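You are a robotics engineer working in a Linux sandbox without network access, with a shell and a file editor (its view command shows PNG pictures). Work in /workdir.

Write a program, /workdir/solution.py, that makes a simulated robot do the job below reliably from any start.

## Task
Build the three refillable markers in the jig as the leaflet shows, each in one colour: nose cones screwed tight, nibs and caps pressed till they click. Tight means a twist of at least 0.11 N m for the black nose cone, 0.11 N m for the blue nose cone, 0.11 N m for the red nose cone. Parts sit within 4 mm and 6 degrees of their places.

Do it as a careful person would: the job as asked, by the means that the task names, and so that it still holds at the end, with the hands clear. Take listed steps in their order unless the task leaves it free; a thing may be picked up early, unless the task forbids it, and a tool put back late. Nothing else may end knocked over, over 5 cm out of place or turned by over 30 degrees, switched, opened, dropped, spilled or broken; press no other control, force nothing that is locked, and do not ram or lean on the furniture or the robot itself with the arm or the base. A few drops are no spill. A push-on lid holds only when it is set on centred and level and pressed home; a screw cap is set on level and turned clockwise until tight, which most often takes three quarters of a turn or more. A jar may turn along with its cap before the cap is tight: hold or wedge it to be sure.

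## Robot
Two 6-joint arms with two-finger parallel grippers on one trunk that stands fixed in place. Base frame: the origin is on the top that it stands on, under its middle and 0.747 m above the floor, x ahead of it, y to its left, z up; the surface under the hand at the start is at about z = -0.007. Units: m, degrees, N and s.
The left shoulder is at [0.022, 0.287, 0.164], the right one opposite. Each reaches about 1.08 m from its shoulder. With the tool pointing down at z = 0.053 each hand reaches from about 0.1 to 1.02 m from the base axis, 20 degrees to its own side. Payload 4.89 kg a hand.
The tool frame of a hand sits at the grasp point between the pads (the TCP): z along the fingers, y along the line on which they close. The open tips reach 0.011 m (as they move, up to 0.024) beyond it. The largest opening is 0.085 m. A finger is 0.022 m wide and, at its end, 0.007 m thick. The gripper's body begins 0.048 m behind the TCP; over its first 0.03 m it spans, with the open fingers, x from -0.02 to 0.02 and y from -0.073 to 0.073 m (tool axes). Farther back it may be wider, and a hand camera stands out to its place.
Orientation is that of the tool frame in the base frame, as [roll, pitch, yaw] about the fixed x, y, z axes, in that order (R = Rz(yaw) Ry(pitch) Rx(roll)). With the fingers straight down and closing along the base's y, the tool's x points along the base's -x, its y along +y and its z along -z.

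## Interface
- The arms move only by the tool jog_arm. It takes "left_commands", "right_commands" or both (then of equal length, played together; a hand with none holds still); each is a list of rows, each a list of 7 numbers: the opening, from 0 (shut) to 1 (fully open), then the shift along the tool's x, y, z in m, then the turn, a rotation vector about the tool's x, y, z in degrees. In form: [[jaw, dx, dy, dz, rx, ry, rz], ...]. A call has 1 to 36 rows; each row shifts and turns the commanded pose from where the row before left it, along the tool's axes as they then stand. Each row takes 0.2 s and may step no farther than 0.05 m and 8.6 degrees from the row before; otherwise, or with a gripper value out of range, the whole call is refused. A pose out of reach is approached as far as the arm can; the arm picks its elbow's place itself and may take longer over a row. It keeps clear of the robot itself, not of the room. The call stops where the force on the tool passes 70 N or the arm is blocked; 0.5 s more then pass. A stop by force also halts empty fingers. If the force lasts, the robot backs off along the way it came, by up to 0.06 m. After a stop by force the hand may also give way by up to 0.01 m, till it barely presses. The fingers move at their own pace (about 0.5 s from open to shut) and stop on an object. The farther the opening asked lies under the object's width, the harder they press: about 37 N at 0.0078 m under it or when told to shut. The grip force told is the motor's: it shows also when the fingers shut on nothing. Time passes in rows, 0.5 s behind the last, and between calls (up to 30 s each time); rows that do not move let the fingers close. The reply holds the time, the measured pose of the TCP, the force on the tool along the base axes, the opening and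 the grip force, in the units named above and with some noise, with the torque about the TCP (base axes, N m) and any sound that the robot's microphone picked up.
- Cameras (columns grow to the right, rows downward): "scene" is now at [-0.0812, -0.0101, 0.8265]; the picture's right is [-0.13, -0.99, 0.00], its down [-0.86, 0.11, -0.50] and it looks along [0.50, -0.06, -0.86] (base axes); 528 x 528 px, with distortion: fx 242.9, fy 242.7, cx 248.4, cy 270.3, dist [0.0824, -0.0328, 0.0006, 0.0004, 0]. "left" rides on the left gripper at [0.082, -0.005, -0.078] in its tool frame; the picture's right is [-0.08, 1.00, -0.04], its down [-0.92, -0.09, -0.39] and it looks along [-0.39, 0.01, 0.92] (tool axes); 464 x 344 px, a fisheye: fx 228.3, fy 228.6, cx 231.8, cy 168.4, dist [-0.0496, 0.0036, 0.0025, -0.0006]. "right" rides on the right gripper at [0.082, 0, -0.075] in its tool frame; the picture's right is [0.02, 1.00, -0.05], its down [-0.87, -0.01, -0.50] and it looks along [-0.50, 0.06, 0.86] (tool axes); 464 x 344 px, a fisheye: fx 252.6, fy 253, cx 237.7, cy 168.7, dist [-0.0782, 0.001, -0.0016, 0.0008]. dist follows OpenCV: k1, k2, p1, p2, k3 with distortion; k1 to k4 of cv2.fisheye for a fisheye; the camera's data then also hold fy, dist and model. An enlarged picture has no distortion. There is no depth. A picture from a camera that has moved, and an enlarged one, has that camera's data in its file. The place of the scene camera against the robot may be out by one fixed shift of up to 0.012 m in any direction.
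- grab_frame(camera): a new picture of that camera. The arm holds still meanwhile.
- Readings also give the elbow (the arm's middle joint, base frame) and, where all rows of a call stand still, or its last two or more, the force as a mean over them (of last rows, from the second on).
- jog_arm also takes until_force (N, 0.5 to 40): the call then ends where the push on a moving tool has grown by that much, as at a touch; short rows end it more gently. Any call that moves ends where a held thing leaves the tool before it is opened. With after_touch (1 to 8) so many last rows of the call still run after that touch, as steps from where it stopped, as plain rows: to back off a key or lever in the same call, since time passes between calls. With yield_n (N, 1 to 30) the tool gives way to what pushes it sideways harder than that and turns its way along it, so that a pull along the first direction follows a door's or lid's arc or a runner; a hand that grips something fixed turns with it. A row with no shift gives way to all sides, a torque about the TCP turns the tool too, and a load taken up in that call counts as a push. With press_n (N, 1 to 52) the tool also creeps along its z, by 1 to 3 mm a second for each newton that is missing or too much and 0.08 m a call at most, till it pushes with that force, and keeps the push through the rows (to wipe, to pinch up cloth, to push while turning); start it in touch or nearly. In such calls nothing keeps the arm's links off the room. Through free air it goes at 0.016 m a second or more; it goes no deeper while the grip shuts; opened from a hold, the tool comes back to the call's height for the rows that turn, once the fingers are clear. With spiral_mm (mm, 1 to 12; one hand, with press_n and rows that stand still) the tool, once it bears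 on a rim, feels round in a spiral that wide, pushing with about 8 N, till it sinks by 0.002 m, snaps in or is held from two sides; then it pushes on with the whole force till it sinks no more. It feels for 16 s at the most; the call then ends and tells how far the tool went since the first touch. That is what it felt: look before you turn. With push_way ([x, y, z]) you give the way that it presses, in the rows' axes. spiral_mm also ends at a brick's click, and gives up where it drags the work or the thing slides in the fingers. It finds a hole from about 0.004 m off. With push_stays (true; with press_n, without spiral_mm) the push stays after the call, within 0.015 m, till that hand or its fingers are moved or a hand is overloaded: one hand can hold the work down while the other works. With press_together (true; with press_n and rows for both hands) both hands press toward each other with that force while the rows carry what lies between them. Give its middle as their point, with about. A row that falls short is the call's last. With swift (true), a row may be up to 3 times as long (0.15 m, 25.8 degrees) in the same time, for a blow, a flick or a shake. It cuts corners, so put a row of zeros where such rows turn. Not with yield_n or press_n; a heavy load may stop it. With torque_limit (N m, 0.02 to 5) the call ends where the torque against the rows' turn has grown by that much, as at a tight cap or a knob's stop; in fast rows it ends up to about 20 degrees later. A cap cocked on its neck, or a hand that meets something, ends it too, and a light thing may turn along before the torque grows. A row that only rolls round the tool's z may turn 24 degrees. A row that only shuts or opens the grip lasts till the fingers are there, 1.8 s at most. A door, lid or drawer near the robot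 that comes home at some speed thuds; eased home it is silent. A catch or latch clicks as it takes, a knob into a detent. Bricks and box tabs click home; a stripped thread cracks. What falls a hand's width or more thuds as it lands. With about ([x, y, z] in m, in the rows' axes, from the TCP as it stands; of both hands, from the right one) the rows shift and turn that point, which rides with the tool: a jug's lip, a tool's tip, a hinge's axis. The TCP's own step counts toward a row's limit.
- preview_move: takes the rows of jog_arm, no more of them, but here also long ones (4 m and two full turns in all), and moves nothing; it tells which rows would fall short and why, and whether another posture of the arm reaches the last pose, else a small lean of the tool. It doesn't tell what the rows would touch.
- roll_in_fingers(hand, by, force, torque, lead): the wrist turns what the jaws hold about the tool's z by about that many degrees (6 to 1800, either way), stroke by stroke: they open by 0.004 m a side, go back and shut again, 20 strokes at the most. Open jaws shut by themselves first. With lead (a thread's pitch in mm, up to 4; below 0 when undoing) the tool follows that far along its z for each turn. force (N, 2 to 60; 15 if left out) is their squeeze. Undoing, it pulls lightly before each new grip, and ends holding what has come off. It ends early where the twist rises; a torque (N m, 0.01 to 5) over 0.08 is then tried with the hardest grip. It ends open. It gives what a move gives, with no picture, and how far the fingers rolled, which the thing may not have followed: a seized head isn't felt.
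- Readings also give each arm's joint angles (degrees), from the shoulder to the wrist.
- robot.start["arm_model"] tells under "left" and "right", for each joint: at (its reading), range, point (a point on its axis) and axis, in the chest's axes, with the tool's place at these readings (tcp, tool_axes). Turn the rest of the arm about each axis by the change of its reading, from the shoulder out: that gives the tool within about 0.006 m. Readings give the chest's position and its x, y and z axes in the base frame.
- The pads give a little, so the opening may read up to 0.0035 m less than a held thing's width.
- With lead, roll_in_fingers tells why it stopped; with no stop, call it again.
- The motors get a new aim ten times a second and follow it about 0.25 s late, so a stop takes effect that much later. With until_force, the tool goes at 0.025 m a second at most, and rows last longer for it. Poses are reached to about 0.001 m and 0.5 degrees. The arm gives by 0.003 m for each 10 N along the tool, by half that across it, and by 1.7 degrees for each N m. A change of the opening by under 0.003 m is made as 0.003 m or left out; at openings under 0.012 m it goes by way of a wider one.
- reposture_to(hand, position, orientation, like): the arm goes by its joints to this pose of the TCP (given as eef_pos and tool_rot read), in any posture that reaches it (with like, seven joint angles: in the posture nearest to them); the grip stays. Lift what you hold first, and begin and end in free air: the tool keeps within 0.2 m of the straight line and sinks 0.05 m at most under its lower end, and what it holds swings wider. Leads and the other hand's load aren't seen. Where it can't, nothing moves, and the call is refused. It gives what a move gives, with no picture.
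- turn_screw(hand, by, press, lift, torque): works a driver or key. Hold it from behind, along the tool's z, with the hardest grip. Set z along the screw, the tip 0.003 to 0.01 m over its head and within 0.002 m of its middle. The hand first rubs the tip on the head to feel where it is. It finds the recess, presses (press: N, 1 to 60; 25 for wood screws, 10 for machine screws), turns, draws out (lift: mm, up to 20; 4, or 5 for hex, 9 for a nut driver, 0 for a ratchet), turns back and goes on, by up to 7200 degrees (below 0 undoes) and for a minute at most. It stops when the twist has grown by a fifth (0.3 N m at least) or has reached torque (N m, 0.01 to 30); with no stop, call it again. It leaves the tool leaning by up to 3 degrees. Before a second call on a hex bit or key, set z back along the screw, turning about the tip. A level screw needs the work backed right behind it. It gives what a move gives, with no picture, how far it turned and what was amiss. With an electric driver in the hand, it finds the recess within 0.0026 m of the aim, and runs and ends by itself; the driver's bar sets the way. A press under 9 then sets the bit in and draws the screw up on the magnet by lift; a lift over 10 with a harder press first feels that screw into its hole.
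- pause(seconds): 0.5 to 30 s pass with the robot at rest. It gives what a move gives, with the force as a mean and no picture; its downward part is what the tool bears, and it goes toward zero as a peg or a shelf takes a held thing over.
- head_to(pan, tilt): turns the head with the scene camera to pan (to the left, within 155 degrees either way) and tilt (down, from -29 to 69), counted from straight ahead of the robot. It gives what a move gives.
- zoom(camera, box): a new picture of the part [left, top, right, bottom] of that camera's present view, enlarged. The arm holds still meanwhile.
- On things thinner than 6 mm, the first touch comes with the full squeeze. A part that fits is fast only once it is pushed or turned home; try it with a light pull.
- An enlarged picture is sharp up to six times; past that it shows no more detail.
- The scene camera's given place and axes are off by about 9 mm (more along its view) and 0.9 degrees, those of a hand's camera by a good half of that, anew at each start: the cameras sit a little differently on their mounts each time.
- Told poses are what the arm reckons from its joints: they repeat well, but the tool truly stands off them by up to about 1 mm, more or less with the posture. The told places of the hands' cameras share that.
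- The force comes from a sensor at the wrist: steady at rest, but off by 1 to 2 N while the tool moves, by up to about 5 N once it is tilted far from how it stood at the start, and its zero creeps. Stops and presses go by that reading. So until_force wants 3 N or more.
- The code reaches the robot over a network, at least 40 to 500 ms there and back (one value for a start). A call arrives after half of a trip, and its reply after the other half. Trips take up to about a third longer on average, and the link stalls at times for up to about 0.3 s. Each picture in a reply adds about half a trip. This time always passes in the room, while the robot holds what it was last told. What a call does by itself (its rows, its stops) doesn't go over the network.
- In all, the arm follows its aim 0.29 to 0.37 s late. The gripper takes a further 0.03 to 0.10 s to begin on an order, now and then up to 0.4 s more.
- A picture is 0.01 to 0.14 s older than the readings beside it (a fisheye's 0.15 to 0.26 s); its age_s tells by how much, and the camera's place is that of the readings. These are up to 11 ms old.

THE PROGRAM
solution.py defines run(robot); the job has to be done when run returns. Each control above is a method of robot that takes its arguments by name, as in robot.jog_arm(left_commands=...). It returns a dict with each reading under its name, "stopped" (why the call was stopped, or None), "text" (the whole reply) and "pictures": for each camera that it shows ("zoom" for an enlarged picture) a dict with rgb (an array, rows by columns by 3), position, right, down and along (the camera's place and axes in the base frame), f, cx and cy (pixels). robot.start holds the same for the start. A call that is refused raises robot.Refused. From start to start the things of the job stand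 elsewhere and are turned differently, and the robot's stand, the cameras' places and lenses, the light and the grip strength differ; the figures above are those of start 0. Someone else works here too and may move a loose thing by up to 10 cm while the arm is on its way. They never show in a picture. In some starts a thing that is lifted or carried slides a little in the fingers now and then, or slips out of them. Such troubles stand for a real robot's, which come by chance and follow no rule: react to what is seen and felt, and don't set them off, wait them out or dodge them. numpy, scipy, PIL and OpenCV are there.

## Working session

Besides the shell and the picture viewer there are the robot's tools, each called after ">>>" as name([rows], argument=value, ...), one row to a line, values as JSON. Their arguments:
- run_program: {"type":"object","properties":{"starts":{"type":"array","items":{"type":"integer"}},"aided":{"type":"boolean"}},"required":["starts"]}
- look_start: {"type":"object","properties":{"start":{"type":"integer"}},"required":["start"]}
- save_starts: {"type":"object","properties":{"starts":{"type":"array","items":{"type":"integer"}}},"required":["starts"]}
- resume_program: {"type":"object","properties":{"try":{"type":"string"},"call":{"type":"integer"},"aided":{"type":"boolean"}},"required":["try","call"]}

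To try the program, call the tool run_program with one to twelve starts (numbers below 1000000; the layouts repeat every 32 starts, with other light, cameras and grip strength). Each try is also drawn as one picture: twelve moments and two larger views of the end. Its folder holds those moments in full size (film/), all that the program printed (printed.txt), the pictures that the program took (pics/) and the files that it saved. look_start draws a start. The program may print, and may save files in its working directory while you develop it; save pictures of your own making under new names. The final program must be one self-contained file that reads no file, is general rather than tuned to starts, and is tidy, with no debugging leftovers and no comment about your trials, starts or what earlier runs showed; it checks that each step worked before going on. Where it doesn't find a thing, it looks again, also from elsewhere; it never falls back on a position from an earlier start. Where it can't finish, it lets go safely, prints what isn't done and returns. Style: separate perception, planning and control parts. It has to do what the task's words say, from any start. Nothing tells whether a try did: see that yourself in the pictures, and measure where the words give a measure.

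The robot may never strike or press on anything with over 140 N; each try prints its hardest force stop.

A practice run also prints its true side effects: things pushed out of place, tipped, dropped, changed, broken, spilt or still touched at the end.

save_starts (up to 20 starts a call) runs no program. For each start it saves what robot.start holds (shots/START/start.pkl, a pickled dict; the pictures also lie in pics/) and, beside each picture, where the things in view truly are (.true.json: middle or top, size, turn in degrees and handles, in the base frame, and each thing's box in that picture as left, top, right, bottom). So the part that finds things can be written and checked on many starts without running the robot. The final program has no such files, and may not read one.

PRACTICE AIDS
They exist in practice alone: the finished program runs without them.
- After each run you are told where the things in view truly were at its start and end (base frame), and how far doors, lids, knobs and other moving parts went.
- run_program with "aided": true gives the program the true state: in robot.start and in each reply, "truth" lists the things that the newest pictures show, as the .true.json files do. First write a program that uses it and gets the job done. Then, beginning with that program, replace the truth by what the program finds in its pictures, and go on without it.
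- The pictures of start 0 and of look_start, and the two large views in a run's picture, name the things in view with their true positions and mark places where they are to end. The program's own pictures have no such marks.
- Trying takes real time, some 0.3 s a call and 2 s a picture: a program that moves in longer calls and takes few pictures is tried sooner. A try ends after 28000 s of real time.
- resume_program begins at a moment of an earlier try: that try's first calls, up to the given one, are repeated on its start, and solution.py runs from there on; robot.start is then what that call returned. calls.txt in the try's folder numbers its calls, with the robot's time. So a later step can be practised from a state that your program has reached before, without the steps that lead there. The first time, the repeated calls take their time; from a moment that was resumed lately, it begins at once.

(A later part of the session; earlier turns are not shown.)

View /workdir/runs/039_start74/film.png

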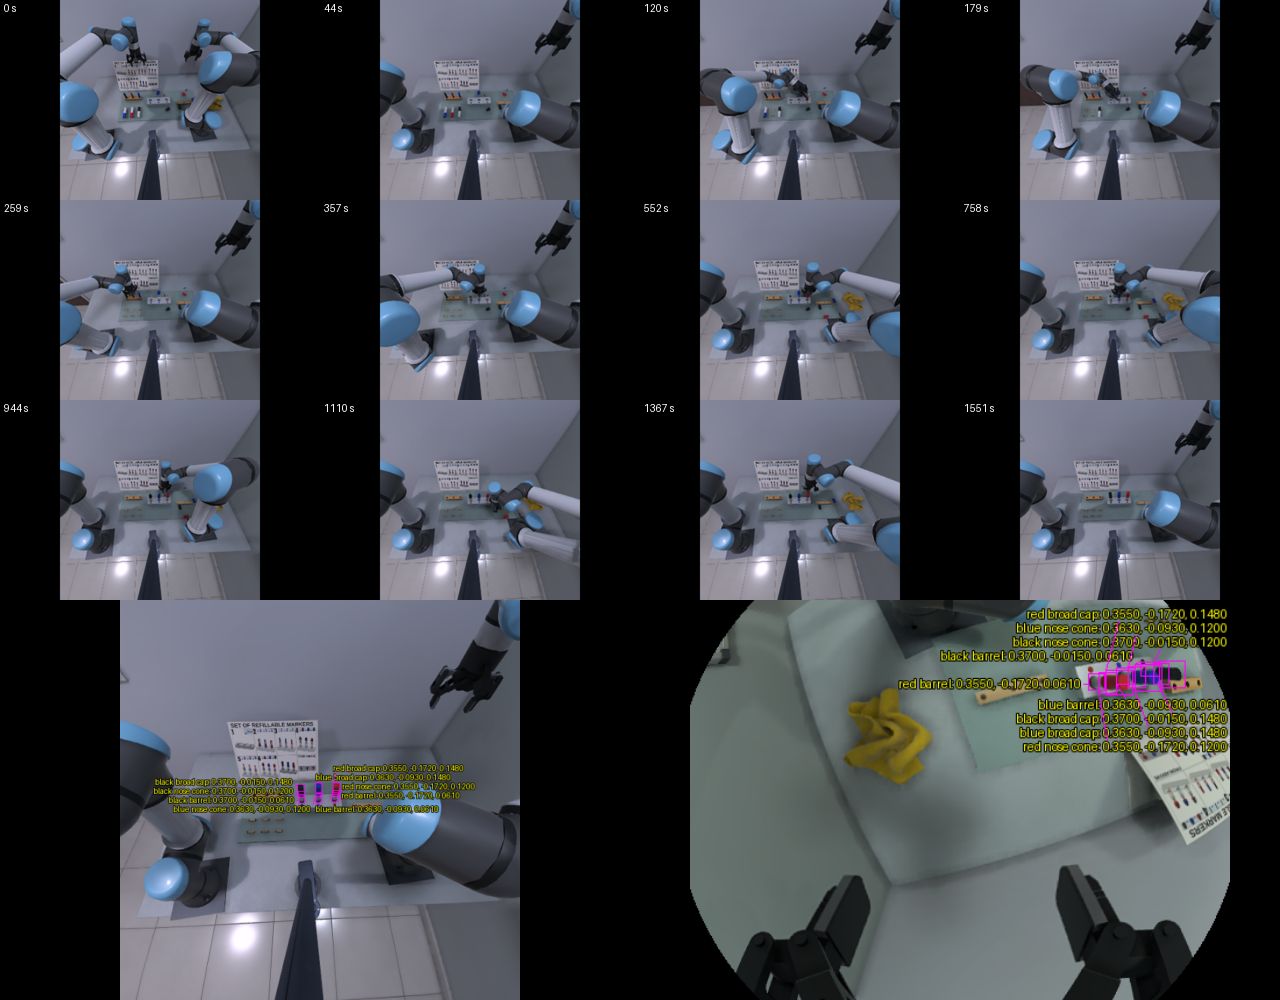

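View /workdir/runs/039_start95/film.png

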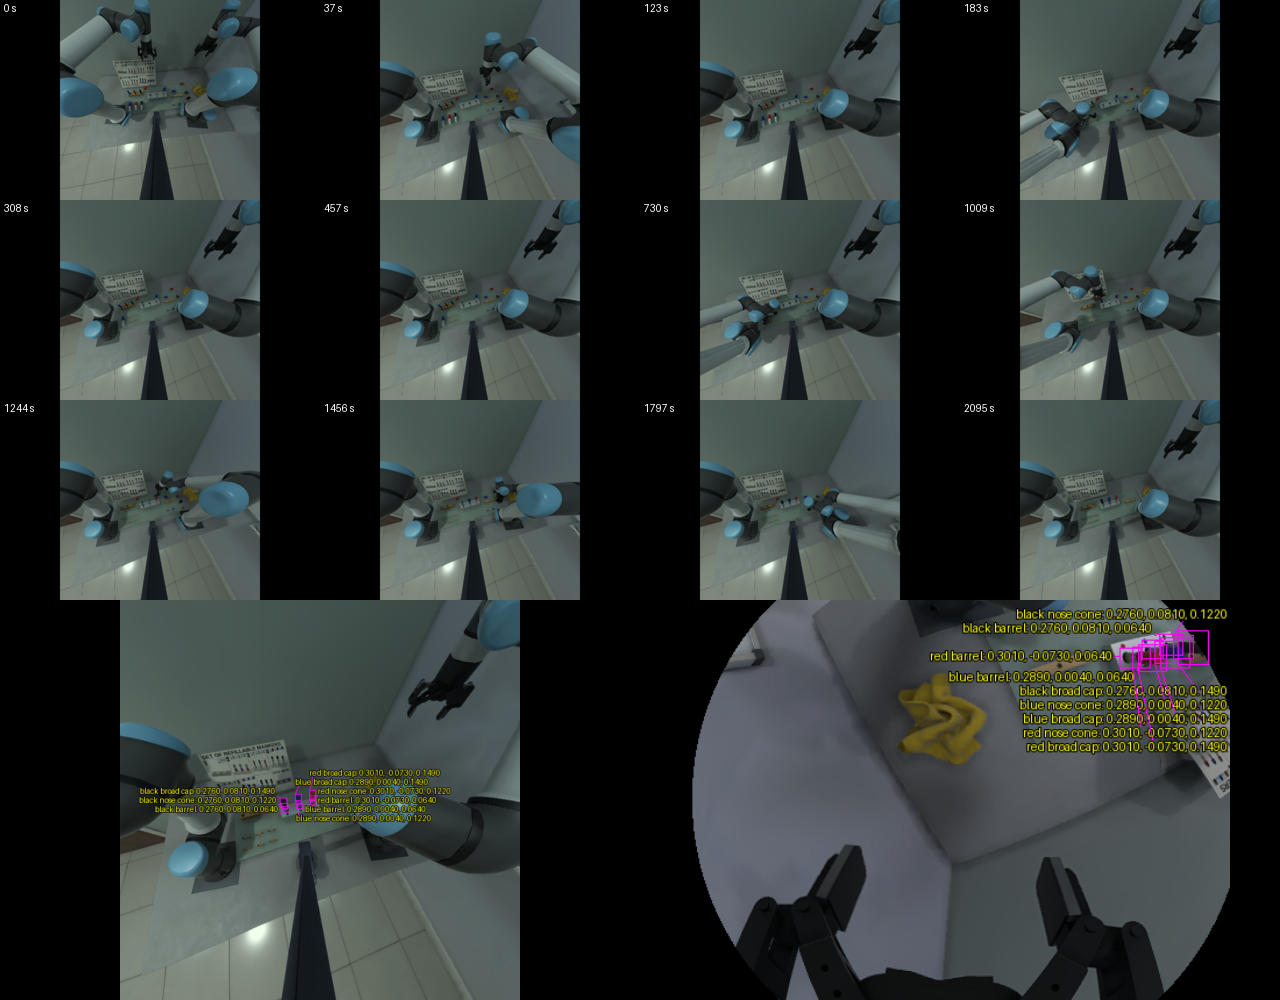

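```bash
cd /workdir && cat src/a_geometry.py src/c1_routes.py
```

```text
"""Builds three refillable markers in their jig, in the order of the leaflet:
barrels, ink cartridges, nose cones (screwed tight), nibs and caps (pressed till they click).

Parts of this file: geometry and models, perception, planning, control, and the job itself.
Lengths are in metres and angles in degrees, in the robot's base frame unless said otherwise.
"""
import itertools
from dataclasses import dataclass, replace
from functools import lru_cache

import cv2
import numpy as np
from scipy import ndimage
from scipy.optimize import least_squares
from scipy.spatial.transform import Rotation

HANDS = ("left", "right")
OTHER = {"left": "right", "right": "left"}
COLOURS = ("black", "blue", "red")
X, Y, UP = np.eye(3)
DOWN = np.diag([-1.0, 1.0, -1.0])  # the tool's axes with the fingers straight down


class Trouble(Exception):
    """A step did not work out; it may be tried again."""


# ======================================================================================
# Geometry and models
# ======================================================================================

def norm(v):
    return np.linalg.norm(v, axis=-1)


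def unit(v):
    v = np.asarray(v, float)
    return v / np.maximum(norm(v), 1e-12)[..., None]


def turn(axis, degrees):
    """Rotation matrix (or a stack of them) about an axis."""
    x, y, z = unit(axis)
    k = np.array([[0, -z, y], [z, 0, -x], [-y, x, 0]])
    a = np.radians(degrees)[..., None, None]
    return np.eye(3) + np.sin(a) * k + (1 - np.cos(a)) * (k @ k)


def turn_by(vector):
    return Rotation.from_rotvec(vector).as_matrix()


def angle_between(a, b):
    return np.degrees(np.arccos(np.clip(np.sum(unit(a) * unit(b), -1), -1, 1)))


def turn_onto(a, b):
    """The smallest rotation that takes direction a to direction b."""
    axis = np.cross(a, b)
    return turn(axis if norm(axis) > 1e-9 else axes_about(a)[:, 0], angle_between(a, b))


def axes_about(z):
    """Axes with the given z, whose x is level."""
    x = np.cross(UP, z)
    x = unit(x) if norm(x) > 1e-6 else X
    return np.column_stack([x, np.cross(z, x), z])


def direction(heading, elevation=0.0):
    h, e = np.radians(heading), np.radians(elevation)
    return np.array([np.cos(h) * np.cos(e), np.sin(h) * np.cos(e), np.sin(e)])


def heading_of(v):
    return np.degrees(np.arctan2(v[1], v[0]))


def pose(position, axes):
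    t = np.eye(4)
    t[:3, :3], t[:3, 3] = axes, position
    return t


def shifted(t, shift):
    return pose(t[:3, 3] + shift, t[:3, :3])


def apply(t, points):
    return np.asarray(points) @ t[:3, :3].T + t[:3, 3]


def distance_between(a, b):
    """How far two poses are apart, and by how many degrees they differ."""
    return norm(a[:3, 3] - b[:3, 3]), np.degrees(Rotation.from_matrix(a[:3, :3].T @ b[:3, :3]).magnitude())


def nudge(twist, about):
    """The motion that shifts by twist[:3] and turns by the rotation vector twist[3:] about a point."""
    axes = turn_by(twist[3:])
    return pose(about + twist[:3] - axes @ about, axes)


def tool_axes(heading, tilt=0.0):
    """Fingers down, then tilted so that they point toward the heading; the camera trails."""
    return turn(UP, heading) @ turn(Y, -tilt) @ DOWN


@dataclass(eq=False)
class Solid:
    """A box, or a cylinder about its z; its surface is grown by `skin`."""
    name: str
    centre: np.ndarray
    axes: np.ndarray
    half: np.ndarray
    round: bool = False
    skin: float = 0.0

    def distance(self, points):
        p = np.abs((points - self.centre) @ self.axes)
        if self.round:
            d = [np.hypot(p[..., 0], p[..., 1]) - self.half[0], p[..., 2] - self.half[2]]
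        else:
            d = [p[..., i] - self.half[i] for i in range(3)]
        outside = np.sqrt(sum(np.maximum(c, 0) ** 2 for c in d))
        return outside + np.minimum(np.maximum.reduce(d), 0) - self.skin

    def blocks(self, eye, points):
        """Whether the solid stands between the eye and each point (n, 3)."""
        start, way = (eye - self.centre) @ self.axes, (points - eye) @ self.axes + 1e-12
        half = self.half + self.skin
        enter, leave = (-np.sign(way) * half - start) / way, (np.sign(way) * half - start) / way
        if self.round:
            square = np.sum(way[:, :2] ** 2, 1)
            nearest = -(way[:, :2] @ start[:2]) / square
            inside = np.sqrt(np.maximum(nearest ** 2 - (start[:2] @ start[:2] - half[0] ** 2) / square, 0))
            enter[:, :2], leave[:, :2] = (nearest - inside)[:, None], (nearest + inside)[:, None]
        return np.maximum(enter.max(1), 0) < np.minimum(leave.min(1), 1)


def box(name, frame, low, high):
    low, high = np.asarray(low, float), np.asarray(high, float)
    return Solid(name, apply(frame, (low + high) / 2), frame[:3, :3], np.abs(high - low) / 2)


def cylinder(name, a, b, radius, skin=0.0):
    a, b = np.asarray(a, float), np.asarray(b, float)
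    half = np.array([radius, radius, norm(b - a) / 2])
    return Solid(name, (a + b) / 2, axes_about(unit(b - a)), half, True, skin)


def capsule(name, a, b, radius):
    return cylinder(name, a, b, 0.0, radius)


def gap_to(solids, points, radii=0.0, enough=0.05):
    """Least distance, up to `enough`, of each set of balls (..., n, 3) from the solids."""
    flat = points.reshape(-1, points.shape[-2], 3)
    middle = (flat.min(1) + flat.max(1)) / 2
    reach = (norm(flat - middle[:, None]) + radii).max(1)
    gap = np.full(len(flat), float(enough))
    for solid in solids:
        near = solid.distance(middle) - reach < gap
        if near.any():
            gap[near] = np.minimum(gap[near], (solid.distance(flat[near]) - radii).min(1))
    return gap.reshape(points.shape[:-2])


# Outlines of the parts at scale 1, as (height, radius) in millimetres from the foot up.
PROFILES = {
    "barrel": [(0, 12.1), (0.7, 12.7), (44, 12.7), (44.1, 13.1), (89, 13.1), (90, 11.3), (100, 11.3)],
    "cartridge": [(0, 7.4), (0.7, 8), (107.3, 8), (108, 7.4)],
    "cone": [(0, 14.1), (0.9, 14.9), (23, 14.9), (23.8, 14.4), (26.9, 14.3), (27, 10.4), (39.6, 10.4), (40, 10)],
    "nib": [(0, 4.1), (1, 5), (25.5, 5), (28.5, 4.6), (31.5, 3.6), (34, 1.3)],
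    "cap": [(0, 13.7), (0.4, 14), (39.6, 14), (41, 12.6)],
    "dot": [(0, 6.7), (0.01, 6.7)],  # the colour dot in front of each hole of the jig
    "mouth": [(0, 8.5), (0.01, 8.5)],  # the dark opening of an empty barrel
}
MOUTH_HEIGHT = 99.3
CONVEX_PIECES = {"barrel": (slice(0, 3), slice(3, 5), slice(5, 7)), "cone": (slice(0, 5), slice(5, 8))}


@dataclass(frozen=True, eq=False)
class Part:
    """A turned part of a marker: `foot` is the middle of its lower end, `axis` points to its upper."""
    kind: str
    colour: str
    scale: float
    foot: np.ndarray
    axis: np.ndarray

    @property
    def name(self):
        return f"{self.colour} {self.kind}"

    @property
    def profile(self):
        return np.array(PROFILES[self.kind]) * self.scale / 1000

    @property
    def length(self):
        return self.profile[-1, 0]

    @property
    def radius(self):
        return self.profile[:, 1].max()

    @property
    def centre(self):
        return self.at(self.length / 2)

    @property
    def top(self):
        return self.at(self.length)

    @property
    def lowest(self):
        return (self.at(self.profile[:, 0])[:, 2] - self.profile[:, 1] * norm(self.axis[:2])).min()

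    @property
    def lean(self):
        return angle_between(self.axis, UP)

    def at(self, height):
        return self.foot + np.multiply.outer(height, self.axis)

    def placed(self, centre, axis):
        return replace(self, foot=centre - axis * self.length / 2, axis=axis)

    def moved(self, t):
        return replace(self, foot=apply(t, self.foot), axis=t[:3, :3] @ self.axis)

    def solids(self):
        if self.kind != "cone":
            return [cylinder(self.name, self.foot, self.top, self.radius)]
        shoulder, neck = self.profile[5]
        return [cylinder(self.name, self.foot, self.at(shoulder), self.radius),
                cylinder(self.name, self.foot, self.top, neck)]

    def surface(self):
        """Points spread over the part's side."""
        ring = turn(self.axis, np.arange(0, 360, 30)) @ axes_about(self.axis)[:, 0] * self.radius
        heights = np.linspace(0, self.length, int(self.length / 0.012) + 2)
        return (self.at(heights)[:, None] + ring).reshape(-1, 3)


def solids_of(parts):
    return [solid for part in parts for solid in part.solids()]


@dataclass(frozen=True)
class Step:
    """How one kind of part goes in. Sizes are in millimetres at scale 1; heights count from the barrel's foot."""
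    entry: float  # the top of what is there before it
    caught: float  # with its foot below this, the part is in and may be let go
    rest: float  # where its foot comes to rest by its own weight
    seat: float  # the height of its foot when it is home
    holds: tuple  # how far above its foot it may be held, best first
    slants: tuple  # angles between the fingers and its axis, best first


STEPS = {  # in the order of the leaflet
    "barrel": Step(34, 14, 0, 0, (57, 52, 62, 68), (55, 62, 48, 70, 80)),
    "cartridge": Step(100.8, 96.5, 93, 5.2, (88, 70, 55), (55, 65, 45, 80)),
    "cone": Step(113.3, 99.5, 97, 90.2, (17, 12, 23, 6), (62, 70, 54, 80, 88)),
    "nib": Step(130.2, 125, 118, 116.4, (27.5, 24, 19), (80, 75, 85, 90)),
    "cap": Step(150.6, 125, 119.5, 117.4, (23, 18, 30, 36), (62, 70, 54, 80, 88)),
}


@dataclass(frozen=True, eq=False)
class Jig:
    """`frame` is at the middle of the jig's underside, with y along its holes; `colours` go with rising y."""
    frame: np.ndarray
    scale: float
    colours: tuple

    HEIGHT, PITCH, DOT_X, HOLE_X, FLOOR = 0.042, 0.08, -0.024, 0.005, 0.008

    @classmethod
    def under(cls, dots, colours):
        """The jig that has these three dots, which are on the side toward the robot."""
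        if np.cross(dots[2] - dots[0], UP) @ dots[1] < 0:
            dots, colours = dots[::-1], colours[::-1]
        scale, axes = norm(dots[2] - dots[0]) / (2 * cls.PITCH), turn(UP, heading_of(dots[2] - dots[0]) - 90)
        return cls(pose(np.mean(dots, 0) - axes @ [cls.DOT_X, 0, cls.HEIGHT] * scale, axes), scale, tuple(colours))

    def point(self, colour, x, z):
        return apply(self.frame, self.scale * np.array([x, self.PITCH * (self.colours.index(colour) - 1), z]))

    def floor(self, colour):
        return self.point(colour, self.HOLE_X, self.FLOOR)

    @property
    def dots(self):
        return [Part("dot", c, self.scale, self.point(c, self.DOT_X, self.HEIGHT), UP) for c in self.colours]

    def moved(self, t):
        return replace(self, frame=t @ self.frame)

    def solids(self):
        return [box("jig", self.frame, *self.scale * np.array([(-0.035, -0.115, 0), (0.035, 0.115, self.HEIGHT)]))]


@dataclass(frozen=True, eq=False)
class Board:
    """The parts board with its racks; `frame` is on its top, under the jig's middle. Sizes are in millimetres."""
    frame: np.ndarray
    scale: float

    LOW, HIGH = (-180, -380, -9), (140, 380, 0)
    SLOTS = (190, 255, 320)
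    CRADLE_X, CRADLE_Z, RACK_X, RACK_FLOOR = -106, 20, 49, 4

    def point(self, x, y, z):
        return apply(self.frame, np.array([x, y, z]) * self.scale / 1000)

    def box(self, name, low, high):
        return box(name, self.frame, *np.array([low, high]) * self.scale / 1000)

    @property
    def table(self):
        return self.point(*self.LOW)[2]

    def beyond_edge(self, points):
        return self.box("", (*self.LOW[:2], -1e4), (*self.HIGH[:2], 1e4)).distance(points)

    def levels_near(self, point):
        """The heights of what a thing near this place may lie on."""
        beyond = self.beyond_edge(point)
        return [self.frame[2, 3]] * int(beyond < 0.015) + [self.table] * int(beyond > -0.015)

    def racks(self):
        cradles = [self.box("cradle", (x - 3.5, y - 17.5, 0), (x + 3.5, y + 17.5, 19))
                   for x in (self.CRADLE_X - 30, self.CRADLE_X + 30) for y in self.SLOTS]
        return cradles + [self.box("rack", (32, 168, 0), (66, 342, 34)),
                          self.box("rack", (-35, -336, 0), (-8, -174, 16))]

    def bounds(self):
        """The ground, and the walls behind and to the right of the work."""
        return [self.box("table", (-2000, -2000, -200), (2000, 2000, self.LOW[2])),
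                self.box("board", self.LOW, self.HIGH),
                box("wall", self.frame, (0.375, -2, 0), (1, 2, 2)),
                box("wall", self.frame, (-2, -1.5, 0), (1, -0.725, 2))]


LEAFLET_FACE = pose((-0.0965, 0, 0.004), turn(Y, 30))  # from the middle of its foot; the face is an A3 sheet


def leaflet_solids(frame):
    return [box("leaflet", frame @ LEAFLET_FACE, (-0.002, -0.213, -0.004), (0.006, 0.213, 0.305)),
            box("leaflet", frame, (-0.097, -0.213, 0), (0.1, 0.213, 0.004)),
            box("leaflet", frame, (0.02, -0.06, 0), (0.1, 0.06, 0.2))]


FULL_OPENING = 0.085
PAD_HALF_WIDTH = 0.011
PAD_LENGTH = 0.0375


def tip_reach(opening):
    """How far the finger tips stand beyond the TCP; the fingers swing on parallel links."""
    return np.sqrt(0.0575 ** 2 - (opening / 2 - 0.0055) ** 2) - 0.0332


def between(a, b, step):
    a, b = np.asarray(a, float), np.asarray(b, float)
    return np.linspace(a, b, int(np.ceil(norm((b - a)[:3]) / step)) + 1)


def finger_joints(opening):
    """(y, z) of a finger's inner knuckle, outer knuckle and outer elbow in the tool frame."""
    h, tip = opening / 2, tip_reach(opening)
    return (h + 0.0075, tip - 0.046), (h + 0.026, tip - 0.053), (0.059 + 0.24 * h, -0.068 - 0.6 * h)


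@lru_cache(maxsize=None)
def hand_balls(opening_mm):
    """The fingers, and the rest of the hand, as balls (x, y, z, radius) in the tool frame."""
    opening = opening_mm / 1000
    h, tip, w = opening / 2, tip_reach(opening), PAD_HALF_WIDTH
    inner, outer, elbow = finger_joints(opening)
    finger = [between((0, y, tip, 0), (w, y, tip, 0), 0.004) for y in (h, h + 0.0075)]
    finger += [between((w, y, tip - 0.004, 0), (w, y, tip - PAD_LENGTH, 0), 0.005) for y in (h, h + 0.0075)]
    finger += [between((x * 0.008, h + 0.0135, tip - 0.006, 0), (x * 0.0135, h + 0.031, tip - 0.049, 0), 0.006)
               for x in (0, 1)]
    finger += [between((0.005, *joint, 0.0068), (x, *joint, 0.0068), 0.009)
               for joint, x in ((inner, 0.0135), (outer, 0.009))]
    links = [between((0.007, *outer, 0.009), (0.007, *elbow, 0.009), 0.01)[1:],
             between((0.012, *inner, 0.009), (0.012, 0.013, -0.08, 0.009), 0.012)[1:]]
    body = [(0, 0.012, -0.07, 0.023), (0, -0.012, -0.07, 0.023), (0, 0.023, -0.09, 0.024), (0, -0.023, -0.09, 0.024),
            (0, 0, -0.125, 0.043), (0, 0, -0.15, 0.042), (0, 0, -0.18, 0.042),
            (-0.04, 0, -0.1, 0.024), (-0.04, 0, -0.118, 0.024), (0.055, 0, -0.122, 0.014), (0.085, 0, -0.104, 0.03)]
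    mirrors = [np.array([sx, sy, 1, 1]) for sx in (1, -1) for sy in (1, -1)]
    finger, links = (np.unique(np.vstack([np.vstack(p) * m for m in mirrors]) + 0.0, axis=0) for p in (finger, links))
< truncated lines 396-404 >
...05), (0.02, 0.044, -0.07)),
              box("hand", tool, (-0.054, -0.018, -0.13), (0, 0.018, -0.086)),
              cylinder("hand", *apply(tool, [(0, 0, -0.102), (0, 0, -0.2)]), 0.039),
              capsule("camera", *apply(tool, [(0.06, 0, -0.118), (0.086, 0, -0.104)]), 0.026)]
    for s in (1, -1):
        solids += [box("finger", tool, (-w, s * h, tip - 0.04), (w, s * (h + 0.0075), tip)),
                   box("finger", tool, (-0.009, s * h, tip - 0.045), (0.009, s * (h + 0.0135), tip - 0.006))]
        for a, b, wide in ((inner, outer, 0.0135), (outer, elbow, 0.0135), (inner, (0.013, -0.08), 0.0195),
                           (elbow, (0.03, -0.088), 0.008)):
            a, b = np.array([0, s * a[0], a[1]]), np.array([0, s * b[0], b[1]])
            along = unit(b - a)
            frame = tool @ pose(a, np.column_stack([X, np.cross(along, X), along]))
            solids.append(box("finger", frame, (-wide, -0.007, -0.007), (wide, 0.007, norm(b - a) + 0.007)))
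    return solids


POST = [cylinder("post", (0, 0, -0.02), (0, 0, 0.09), 0.056),
        box("post", np.eye(4), (-0.13, -0.028, 0.075), (0.075, 0.028, 0.12)),
        capsule("post", (-0.005, 0, 0.1), (-0.14, 0, 0.8), 0.03),
        capsule("post", (-0.15, 0, 0.85), (-0.11, 0, 0.85), 0.08)]


class ArmModel:
    """Kinematics of one arm. A posture is the TCP's place with the wrist's pitch, swing and roll."""
    SWING_RANGE = (-52.0, 72.0)  # from the hand lying beside the forearm to the wrist nearly straight

    def __init__(self, model, chest):
        point, axis = np.array(model["point"]), np.array(model["axis"])
        side = axis[1]
        in_plane = lambda v: norm(v - (v @ side) * side)
        self.base = point[0] + chest
        self.upper, self.fore = in_plane(point[3] - point[1]), in_plane(point[4] - point[3])
        self.shoulder_offset, self.fore_offset, self.offset = (point[[1, 3, 5]] - point[0]) @ side
        self.link = abs((point[6] - point[5]) @ axis[5])
        self.hand = abs((np.array(model["tcp"]) - point[5]) @ axis[6])
        self.range = np.array(model["range"])[[0, 1, 3, 4, 6]] + [6, -6]

    def posture(self, tools):
        """Postures (n, 6) for tool poses (n, 4, 4)."""
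        tools = np.reshape(tools, (-1, 4, 4))
        wrist = tools[:, :3, 3] - self.hand * tools[:, :3, 2] - self.base
        heading = np.arctan2(wrist[:, 1], wrist[:, 0]) - np.arcsin(np.clip(self.offset / norm(wrist[:, :2]), -1, 1))
        back = turn(UP, -np.degrees(heading))
        m = back @ tools[:, :3, :3] @ DOWN
        ahead = np.sum(back[:, 0] * (tools[:, :3, 3] - self.base), 1) > 0  # else the swing counts as out of range
        swing = np.where(ahead, -np.arcsin(np.clip(m[:, 1, 2], -1, 1)), np.pi / 2)
        angles = [np.arctan2(m[:, 0, 2], m[:, 2, 2]), swing, np.arctan2(m[:, 1, 0], m[:, 1, 1])]
        return np.column_stack([tools[:, :3, 3], *np.degrees(angles)])

    def solve(self, postures):
        """For postures (n, 6): the tool poses, the links' ends, and the degrees left to the joints' limits."""
        postures = np.reshape(postures, (-1, 6))
        place, (pitch, swing, roll) = postures[:, :3] - self.base, postures[:, 3:].T
        pitched = turn(Y, pitch)
        swung = pitched @ turn(X, swing)
        hand = pitched[:, :, 0] * self.link - swung[:, :, 2] * self.hand + Y * self.offset
        ahead = np.sqrt(np.maximum(norm(place[:, :2]) ** 2 - hand[:, 1] ** 2, 0))
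        heading = np.degrees(np.arctan2(place[:, 1], place[:, 0]) - np.arctan2(hand[:, 1], ahead))
        r, z = ahead - hand[:, 0], place[:, 2] - hand[:, 2]
        cosine = (r * r + z * z - self.upper ** 2 - self.fore ** 2) / (2 * self.upper * self.fore)
        bend = np.arccos(np.clip(cosine, -1, 1))
        lean = np.arctan2(r, z) - np.arctan2(self.fore * np.sin(bend), self.upper + self.fore * np.cos(bend))
        joints = np.column_stack([heading, np.degrees(lean), np.degrees(bend), np.degrees(lean + bend) - pitch, roll])
        slack = np.minimum(joints - self.range[:, 0], self.range[:, 1] - joints).min(1)
        outward = swing * np.sign(self.offset)
        slack = np.minimum.reduce([slack, outward - self.SWING_RANGE[0], self.SWING_RANGE[1] - outward,
                                   np.degrees(bend) - 20])
        slack[np.minimum(ahead, r + self.link * pitched[:, 0, 0]) < 0.06] = -90
        frame = turn(UP, heading)
        out, side = frame[:, :, 0], frame[:, :, 1]
        tools = np.tile(np.eye(4), (len(postures), 1, 1))
        tools[:, :3, :3], tools[:, :3, 3] = frame @ swung @ turn(UP, roll) @ DOWN, postures[:, :3]
        base = np.broadcast_to(self.base, out.shape)
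        elbow = base + self.upper * (out * np.sin(lean)[:, None] + UP * np.cos(lean)[:, None])
        wrist = base + out * r[:, None] + UP * z[:, None]
        link, along = (frame @ pitched)[:, :, 0], tools[:, :3, 2]
        second = wrist + side * self.offset
        third = second + link * self.link
        inward = side * np.sign(self.offset)
        upper, fore = side * self.shoulder_offset, side * self.fore_offset
        ends = [(base - UP * 0.16, base + UP * 0.02), (base, base + upper + inward * 0.02),
                (base + upper, elbow + upper), (elbow + upper + inward * 0.02, elbow + inward * 0.015),
                (elbow + fore, wrist + fore + unit(wrist - elbow) * 0.03), (wrist - inward * 0.025, second),
                (second - link * 0.025, third), (third - along * 0.025, third + along * 0.06)]
        return tools, np.array(ends).transpose(2, 0, 1, 3), slack

    RADII = (0.068, 0.068, 0.054, 0.065, 0.044, 0.046, 0.046, 0.046)

    def foot_solids(self):
        foot = pose((*self.base[:2], 0), np.eye(3))
        return [box("arm's foot", foot, (-0.101, -0.101, -0.03), (0.101, 0.101, 0.002)),
                cylinder("arm's foot", foot[:3, 3], foot[:3, 3] + UP * 0.02, 0.078),
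                cylinder("arm's foot", foot[:3, 3], foot[:3, 3] + UP * 0.07, 0.063)]

    def guard_gap(self, tools, opening):
        """How far the pads are from the ball round either arm's foot that the robot keeps them out of."""
        pads = [tools @ (0, side * opening / 2, tip_reach(opening) - 0.027, 1) for side in (1, -1)]
        feet = [(self.base[0], side * self.base[1], 0.056) for side in (1, -1)]
        return np.min([norm(pad[:, :3] - foot) for pad in pads for foot in feet], 0) - 0.123

    def link_solids(self, tool):
        ends = self.solve(self.posture(tool))[1][0]
        return [capsule("arm", a, b, radius) for (a, b), radius in zip(ends, self.RADII)]

    def link_balls(self, ends, links):
        """Balls that fill the given links: their middles (n, m, 3) and radii (m)."""
        counts = (4, 4, 12, 4, 12, 5, 4, 3)
        middles = [np.linspace(ends[:, i, 0], ends[:, i, 1], counts[i], axis=1) for i in links]
        return np.concatenate(middles, 1), np.concatenate([[self.RADII[i]] * counts[i] for i in links])

    def self_gap(self, ends, points, radii, links):
        """Least distance of balls (n, m, 3) from the given links of the same postures."""
        gaps = []
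        for i in links:
            a, d = ends[:, i, :1], ends[:, i, 1:] - ends[:, i, :1]
            share = np.clip(np.sum((points - a) * d, -1) / np.sum(d * d, -1), 0, 1)
            gaps.append((norm(points - a - share[..., None] * d) - radii).min(1) - self.RADII[i])
        return np.min(gaps, 0)


class Bench:
    """What is known of the things on the table. Room that has not been looked at yet counts as taken."""

    def __init__(self, arms):
        self.stand = POST + [solid for arm in arms for solid in arm.foot_solids()]
        self.unseen = [box("unseen", np.eye(4), (-2, -2, -1), (2, 2, 0.07))]
        self.leaflet = [box("leaflet", np.eye(4), (0.3, -2, -1), (2, 2, 0.29))]
        self.cloths = []
        self.cloth_give = 0.0  # how deep the hand may brush into cloth
        self.jig = self.board = None
        self.loose = {}  # the parts that are neither held nor built in, by name
        self.heights = {colour: {} for colour in COLOURS}  # of each kind of part that a marker has, as in STEPS
        self.axes = {colour: UP for colour in COLOURS}  # a marker may lean a little in its hole

    def in_marker(self, kind, colour, height):
        """The part in line with its marker, with its foot at a height as in STEPS."""
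        scale, axis = self.jig.scale, self.axes[colour]
        return Part(kind, colour, scale, self.jig.floor(colour) + axis * height * scale / 1000, axis)

    def height_of(self, part):
        return (part.foot - self.jig.floor(part.colour))[2] * 1000 / self.jig.scale

    def marker(self, colour):
        return [self.in_marker(kind, colour, height) for kind, height in self.heights[colour].items()]

    def parts(self):
        return [*self.loose.values(), *(part for colour in COLOURS for part in self.marker(colour))]

    def solids(self, without=()):
        solids = self.stand + self.unseen + self.leaflet + solids_of(self.parts())
        solids += [replace(cloth, skin=-self.cloth_give) for cloth in self.cloths]
        if self.board is not None:
            solids += self.board.bounds() + self.board.racks() + self.jig.solids()
        return [solid for solid in solids if solid.name not in without]

    def hiders(self, parts=()):
        """What may hide these parts from a camera."""
        under = ["jig"] * any(part.kind == "dot" for part in parts)
        return self.solids(["unseen", "table", "board", "wall", "cloth", *under, *(part.name for part in parts)])


# ======================================================================================
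# Planning
# ======================================================================================

POSTURE_METRIC = np.array([1, 1, 1, 0.004, 0.004, 0.002])  # metres that the hand sweeps for each unit
TRAVEL_GAP = 0.015
RANDOM = np.random.default_rng(1)


@dataclass
class Space:
    """The room that one arm has, with its fingers at one opening, maybe holding a part (tool frame)."""
    arm: ArmModel
    solids: list
    opening: float
    held: Part = None
    whim: float = 0.0  # grows with each failed attempt: plans vary more, and make do with less room

    def finger_gap(self, tools):
        return self._gap(tools, hand_balls(round(self.opening * 1000))[0])

    def held_gap(self, tools):
        points = self.held.surface()
        return self._gap(tools, np.column_stack([points, np.zeros(len(points))]))

    def body_gap(self, postures):
        """The room to spare for the arm and the hand's body; below 0 also if a joint is at its limit."""
        tools, ends, slack = self.arm.solve(postures)
        gap = np.where(slack < 0, -1.0, 1.0)
        fine = slack >= 0
        if fine.any():
            tools, ends = tools[fine], ends[fine]
            body = hand_balls(round(self.opening * 1000))[1]
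            hand = np.vstack([body[-11:], [(0, 0, 0, 0.03 + self.opening / 2), (0, 0, -0.06, 0.07)]])
            wrist, wrist_radii = self.arm.link_balls(ends, (5, 6, 7))
            gap[fine] = np.minimum.reduce([
                self._gap(tools, body) - 0.002,
                self.arm.guard_gap(tools, self.opening),
                gap_to(self.solids, wrist, wrist_radii) - 0.008,
                gap_to(self.solids, *self.arm.link_balls(ends, (1,))) - 0.004,
                gap_to(self.solids, *self.arm.link_balls(ends, (2, 3, 4))) - 0.008,
                self.arm.self_gap(ends, self._placed(tools, hand), hand[:, 3], (0, 3, 4)) - 0.01,
                self.arm.self_gap(ends, self._placed(tools, hand), hand[:, 3], (1, 2)) - 0.016,
                self.arm.self_gap(ends, wrist, wrist_radii, (0, 1, 2)) - 0.005])
        return gap

    def gap(self, postures):
        gap = self.body_gap(postures)
        if (gap >= 0).any():
            tools = self.arm.solve(postures)[0]
            gap = np.minimum(gap, self.finger_gap(tools))
            if self.held is not None:
                gap = np.minimum(gap, self.held_gap(tools))
        return gap

    def gap_at(self, tools):
        return self.gap(self.arm.posture(tools))

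    @staticmethod
    def _placed(tools, balls):
        return balls[:, :3] @ tools[:, :3, :3].transpose(0, 2, 1) + tools[:, None, :3, 3]

    def _gap(self, tools, balls):
        return gap_to(self.solids, self._placed(np.reshape(tools, (-1, 4, 4)), balls), balls[:, 3])


def posture_distance(a, b):
    return norm((a - b) * POSTURE_METRIC)


def find_route(space, start, goal):
    """Postures that lead from one tool pose to another without touching anything, or None."""
    start, goal = space.arm.posture([start, goal])
    end_gaps = space.gap([start, goal])
    if end_gaps[1] < -0.001:
        return None

    def free(a, b, wanted=TRAVEL_GAP):
        path = np.linspace(a, b, int(posture_distance(a, b) / 0.012) + 2)
        needed = np.full(len(path), wanted)
        for end, gap in zip((start, goal), end_gaps):
            away = posture_distance(path, end)
            eased = min(gap, gap / 2) - 0.001 + 0.1 * away if gap > -0.5 else np.where(away < 0.08, -2, wanted)
            needed = np.minimum(needed, eased)
        return all((space.gap(path[i::4]) >= needed[i::4]).all() for i in (1, 3, 2, 0) if i < len(path))

    def raised(posture, height):
        return np.r_[posture[:2], max(posture[2], height), posture[3:]]

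    for height in (0, 0.12, 0.17, 0.22, 0.28, 0.36):
        route = [start, raised(start, height), raised(goal, height), goal]
        if all(free(route[i], route[i + 1]) for i in (1, 0, 2)):
            return route
    for wanted in (TRAVEL_GAP, TRAVEL_GAP / 3):
        route = grow_trees(start, goal, lambda a, b: free(a, b, wanted))
        if route:
            return route
    return None


def grow_trees(start, goal, free):
    """Two random trees of postures grow toward each other; the route found is then cut short."""
    low = np.minimum(start, goal) - [0.12, 0.15, 0.02, 30, 30, 40]
    high = np.maximum(start, goal) + [0.15, 0.15, 0.2, 30, 30, 40]
    trees = [[[start]], [[goal]]]
    for attempt in range(300):
        tree, other = trees[attempt % 2], trees[1 - attempt % 2]
        aim = RANDOM.uniform(low, high)
        branch = min(tree, key=lambda b: posture_distance(b[-1], aim))
        share = min(1, RANDOM.uniform(0.03, 0.25) / posture_distance(branch[-1], aim))
        new = branch[-1] + share * (aim - branch[-1])
        if not free(branch[-1], new):
            continue
        tree.append(branch + [new])
        twig = min(other, key=lambda b: posture_distance(b[-1], new))
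        if free(new, twig[-1]):
            route = (tree[-1] + twig[::-1])[::-1 if attempt % 2 else 1]
            short = [0]
            while short[-1] < len(route) - 1:
                at = short[-1]
                short.append(next(i for i in range(len(route) - 1, at, -1) if i == at + 1 or free(route[at], route[i])))
            return [route[i] for i in short]
    return None
```

```bash
cd /workdir && cat src/c2_plans.py
```

```text
def ease(space, tools, start, rise, gap):
    """The cost of each pose for the arm and the hand's body: little room, a joint near its limit, a long way."""
    postures = space.arm.posture(tools)
    gaps, slack = space.body_gap(postures), space.arm.solve(postures)[2]
    gaps[slack < 1.5 - 0.5 * space.whim] = -1
    fine = gaps > gap
    if rise and fine.any():
        gaps[fine] = np.minimum(gaps[fine], space.gap(postures[fine] + np.r_[UP * rise, 0, 0, 0]) + gap)
    costs = np.clip(1 - gaps / 0.015, 0, 1) + np.clip(1 - slack / 15, 0, 1) + 0.6 * posture_distance(postures, start)
    return np.where(gaps > gap, costs + space.whim * RANDOM.random(len(costs)), np.inf)


def view_pose(mount, point, heading, tilt, distance, off=25):
    """The tool pose from which the hand's camera sees a point, `off` degrees from the fingers' way toward them."""
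    axes = tool_axes(heading, tilt)
    return pose(point - axes @ (mount[:3, 3] + turn(Y, -off) @ UP * distance), axes)


def apart(ways, taken):
    """The cost of looking from directions that are close to one already taken."""
    return np.clip(50 - angle_between(ways, taken), 0, None) / 15


def plan_view(space, mount, start, tools, costs, points, hiders, gap=0.012):
    """Of the given tool poses, the best one to see the points from: (cost, tool)."""
    cameras = tools @ mount
    off_view = angle_between(cameras[:, :3, 2], points.mean(0) - cameras[:, :3, 3]) > 30
    costs = costs + 8 * off_view + posture_distance(space.arm.posture(tools), start)
    costs += space.whim * RANDOM.random(len(tools))
    costs[space.gap_at(tools) < gap] = np.inf
    best = (np.inf, None)
    for i in np.argsort(costs):
        if costs[i] >= best[0]:
            break
        eye = cameras[i, :3, 3]
        own = space.arm.link_solids(tools[i]) + [s for s in hand_solids(tools[i], space.opening) if s.name != "camera"]
        own += [] if space.held is None else space.held.moved(tools[i]).solids()
        hidden = np.any([solid.blocks(eye, points) for solid in hiders + own], 0).mean()
        best = min(best, (costs[i] + 8 * hidden, tools[i]), key=lambda view: view[0])
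    return best


HOVER = 0.035
GRIP_DEPTH = 0.006  # how far the finger tips go past the point on the axis at which a part is held


@dataclass(frozen=True, eq=False)
class Grasp:
    tool: np.ndarray
    width: float  # of the part between the pads
    opening: float
    cost: float
    lay_at: np.ndarray = None  # where the tool lays the part down, if it is only to be moved


def grasps_at(part, point, along, across, width, cost, aside=0.0):
    """Grasps, wide and narrow, with the finger tips just clear of what the part rests on.

    The point comes to lie between the pads, `aside` from their middle line.
    """
    axes = np.column_stack([np.cross(across, along), across, along])
    for margin in (0.006, 0.0035, 0.002):
        corner = PAD_HALF_WIDTH * abs(axes[2, 0]) + aside * axes[2, 0] + (width / 2 + margin + 0.0075) * abs(across[2])
        depth = min(GRIP_DEPTH, (point[2] - part.lowest - 0.0003 - corner) / max(-along[2], 0.1))
        if depth > 0.0005:
            place = point + axes @ [-aside, 0, depth - tip_reach(width)]
            yield Grasp(pose(place, axes), width, width + 2 * margin, cost + (aside / 0.0075) ** 4)


def side_grasps(part, holds, slants, asides=(0,)):
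    """Grasps across a part. With a small slant the hand comes from its top end."""
    if abs(part.axis[2]) > 0.8:
        sides = [(0, side) for side in turn(part.axis, np.arange(0, 360, 20)) @ axes_about(part.axis)[:, 0]]
        slants = (0, 25) if part.axis[2] > 0 else (130, 120)
    else:
        sides = [(abs(lean) / 8, turn(part.axis, lean) @ axes_about(part.axis)[:, 1]) for lean in (0, 12, -12)]
    for (i, hold), (j, slant), (cost, side) in itertools.product(enumerate(holds), enumerate(slants), sides):
        point, across = part.at(hold * part.scale / 1000), np.cross(part.axis, side)
        along = -turn(across, slant) @ part.axis
        for way, aside in itertools.product((1, -1), asides):
            camera_below = way < 0 < slant
            yield from grasps_at(part, point, along, way * across, 2 * part.radius,
                                 cost + 2 * i / len(holds) + 0.3 * j + 0.6 * camera_below, aside)


def end_grasps(part):
    """Grasps of a short, lying part by its ends; a slim one may also lie askew between the pads."""
    beside, above, _ = axes_about(part.axis).T
    section = np.vstack([part.at(part.profile[:, 0]) + way * part.profile[:, 1:] * beside for way in (1, -1)])
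    for skew in (0, 12, -12, 24, -24, 36, -36) if part.kind == "nib" else (0,):
        across = turn(above, skew) @ part.axis
        ends = section[np.argsort(section @ across)[[0, -1]]] if skew else np.array([part.foot, part.top])
        width, spread = np.ptp(ends @ across), np.ptp(ends @ np.cross(above, across))
        asides = {way * max(0, aside - spread / 2) for aside in (0, 0.004, 0.0075, 0.009) for way in (1, -1)}
        for lean, aside, way in itertools.product((0, 6, -6, 14, -14, 25, -25, 40, -40), asides, (1, -1)):
            if spread * abs(np.sin(np.radians(lean))) < 0.004:
                yield from grasps_at(part, ends.mean(0), -turn(across, lean) @ above, way * across, width,
                                     1 + abs(lean) / 30 + (skew / 24) ** 2, aside)


def any_grasps(part):
    """Grasps that will do to move a part elsewhere: anywhere across it, or by its ends."""
    length = PROFILES[part.kind][-1][0]
    holds = sorted(np.linspace(-1, {"cone": 27, "nib": 29, "barrel": 89}.get(part.kind, length), 8),
                   key=lambda hold: abs(hold - 0.45 * length))
    grasps = [*side_grasps(part, holds, (90, 78, 102, 65, 115))]
    if abs(part.axis[2]) < 0.35:
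        steep = side_grasps(part, holds[:5], (65, 115, 55, 125, 45, 135), (0.0075, -0.0075))
        grasps += [*steep, *(end_grasps(part) if length < 50 else ())]
    return grasps


def ranked(space, part, grasps, start):
    """The grasps that there is room for, best first."""
    ground = [s for s in space.solids if s.name in ("table", "board") and s.centre[2] + s.half[2] < part.lowest + 0.003]
    things = [replace(s, skin=s.skin + np.clip(gap_to([s], part.surface()), -0.002, 0))  # nothing reaches into the part
              for s in space.solids if s not in ground]
    found, sizes = [], lambda grasp: (round(grasp.opening, 3), round(grasp.width, 3))
    for (opening, width), some in itertools.groupby(sorted(grasps, key=sizes), sizes):
        some, room = list(some), replace(space, opening=opening)
        tools = np.array([grasp.tool for grasp in some])
        coming = [shifted(tool, UP * HOVER / 2) for tool in tools]
        gaps = np.min([replace(room, solids=things, opening=fingers).finger_gap(poses)
                       for fingers, poses in ((opening, coming), (opening, tools), (width, tools))], 0)
        above_ground = replace(room, solids=ground).finger_gap(tools) > -0.0005
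        fine = np.flatnonzero(above_ground & (gaps > 0.0007 - 0.0008 * space.whim))
        for i, cost in zip(fine, ease(room, tools[fine], start, HOVER, 0.001) if len(fine) else ()):
            play = min(gaps[i], (some[i].opening - some[i].width) / 2, 0.005)
            found += [replace(some[i], cost=some[i].cost + cost + 4 * (1 - play / 0.005) ** 2)] * bool(cost < np.inf)
    return sorted(found, key=lambda grasp: grasp.cost)


def setting_poses(held, target):
    """The tool poses that bring a held part to the target, one for each turn about its axis."""
    turns = turn(target.axis, np.arange(0, 360, 10)) @ turn_onto(held.axis, target.axis)
    return np.array([pose(target.foot - axes @ held.foot, axes) for axes in turns])


def plan_setting(space, bench, held, start):
    """How to hold a part as it goes into its marker: (cost, the tool pose with the part at the entry)."""
    step = STEPS[held.kind]
    entry, caught, seat = (setting_poses(held, bench.in_marker(held.kind, held.colour, height))
                           for height in (step.entry, step.caught - 2, step.seat))
    space = replace(space, opening=2 * held.radius + 0.01, held=None)
    costs = np.where(space.finger_gap(caught) > 0.001, 0, np.inf)
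    deepest = caught if held.kind == "cartridge" else seat
    costs += ease(space, deepest, start, entry[0, 2, 3] - deepest[0, 2, 3] + 0.025, 0.003)
    return costs.min(), entry[costs.argmin()]


def plan_building(space, bench, part, start):
    """The best grasp with which the arm can put a loose part into its marker, or None."""
    step, best, tried = STEPS[part.kind], None, set()
    for grasp in ranked(space, part, list(side_grasps(part, step.holds, step.slants)), start):
        held = part.moved(np.linalg.inv(grasp.tool))
        manner = tuple(np.rint(np.r_[held.foot / 0.002, held.axis / 0.05]))
        if best is not None and grasp.cost > best.cost or held.axis[2] > 0.1 or manner in tried:
            continue
        tried.add(manner)
        cost = grasp.cost + plan_setting(space, bench, held, space.arm.posture(grasp.tool))[0]
        if cost < (np.inf if best is None else best.cost):
            best = replace(grasp, cost=cost)
    return best


def laying_pose(held, target):
    """The tool pose that lays a held part down as the target lies, with the hand above it."""
    def axes(axis, above):
        across = unit(np.cross(axis, above))
        return np.column_stack([axis, across, np.cross(axis, across)])

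    turned = axes(target.axis, UP) @ axes(held.axis, -UP).T
    return pose(target.foot - turned @ held.foot, turned)


def free_places(bench, part):
    """Places to lay a part down, best first: empty cradles, then open ground. Each comes as the ways to lie there."""
    others = solids_of(other for other in bench.loose.values() if other.name != part.name)
    if part.kind == "barrel":
        yield [way for way in racked(part.kind, part.colour, bench.board) if gap_to(others, way.surface()) > 0.01]
    spots = np.array([bench.board.point(x, y, 0) for x in range(-140, 101, 20) for y in range(-340, 341, 20)])
    room = gap_to(bench.hiders([part]) + bench.cloths, spots[:, None] + UP * 0.01, part.length / 2, 0.04)
    costs = norm(spots - part.centre) + 0.5 * norm(spots - bench.jig.frame[:3, 3]) - 15 * room
    costs[room < 0.012] = np.inf
    for _ in range(6):
        if costs.min() < np.inf:
            spot = spots[costs.argmin()]
            costs[norm(spots - spot) < 0.07] = np.inf
            yield [part.placed(spot + UP * part.radius, direction(heading)) for heading in range(0, 360, 30)]


def plan_moving(space, bench, part, start, judge):
    """The best way to lay a part down in a better place, or None. `judge` gives the cost of going on from there."""
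    grasps, best = ranked(space, part, any_grasps(part), start), None
    for grasp in grasps[::max(1, len(grasps) // 4)]:
        held, room = part.moved(np.linalg.inv(grasp.tool)), replace(space, opening=grasp.opening)
        for targets in filter(None, free_places(bench, part)):
            tools = np.array([laying_pose(held, target) for target in targets])
            costs = grasp.cost + ease(room, tools, space.arm.posture(grasp.tool), HOVER, 0.004)
            costs[room.finger_gap(tools) < -0.0005] = np.inf
            for i in np.argsort(costs):
                least = np.inf if best is None else best.cost
                cost = costs[i] + judge(targets[i]) if costs[i] < least else np.inf
                if cost < least:
                    best = replace(grasp, cost=cost, lay_at=tools[i])
            if best is not None and best.cost < grasp.cost + 3.5:
                break
        if best is not None:
            break
    return best


def brought_to(tool, held, target):
    """The pose nearest to `tool` with which the held part is where the target is."""
    axes = turn_onto(held.moved(tool).axis, target.axis) @ tool[:3, :3]
    return pose(target.foot - axes @ held.foot, axes)


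def waiting_poses(entry):
    """Poses beside and above a marker's entry from which the camera may see past the held part, with their costs."""
    side = unit(entry[:3, 1] * [1, 1, 0])
    shifts = np.array([np.cross(UP, side) * ahead + side * aside + UP * up for ahead, aside, up in
                       itertools.product((0, 0.035, -0.035, 0.065, -0.065), (0, 0.04, -0.04), (0.015, 0.035))])
    return np.array([shifted(entry, shift) for shift in shifts]), 8 * norm(shifts)


def free_depth(space, tool, most):
    """How far the fingers can go straight down from a pose without touching anything."""
    depths = np.arange(0, most, 0.001)
    touching = space.finger_gap([shifted(tool, -UP * depth) for depth in depths]) < 0.0005
    return depths[max(touching.argmax() - 1, 0)] if touching.any() else most
```

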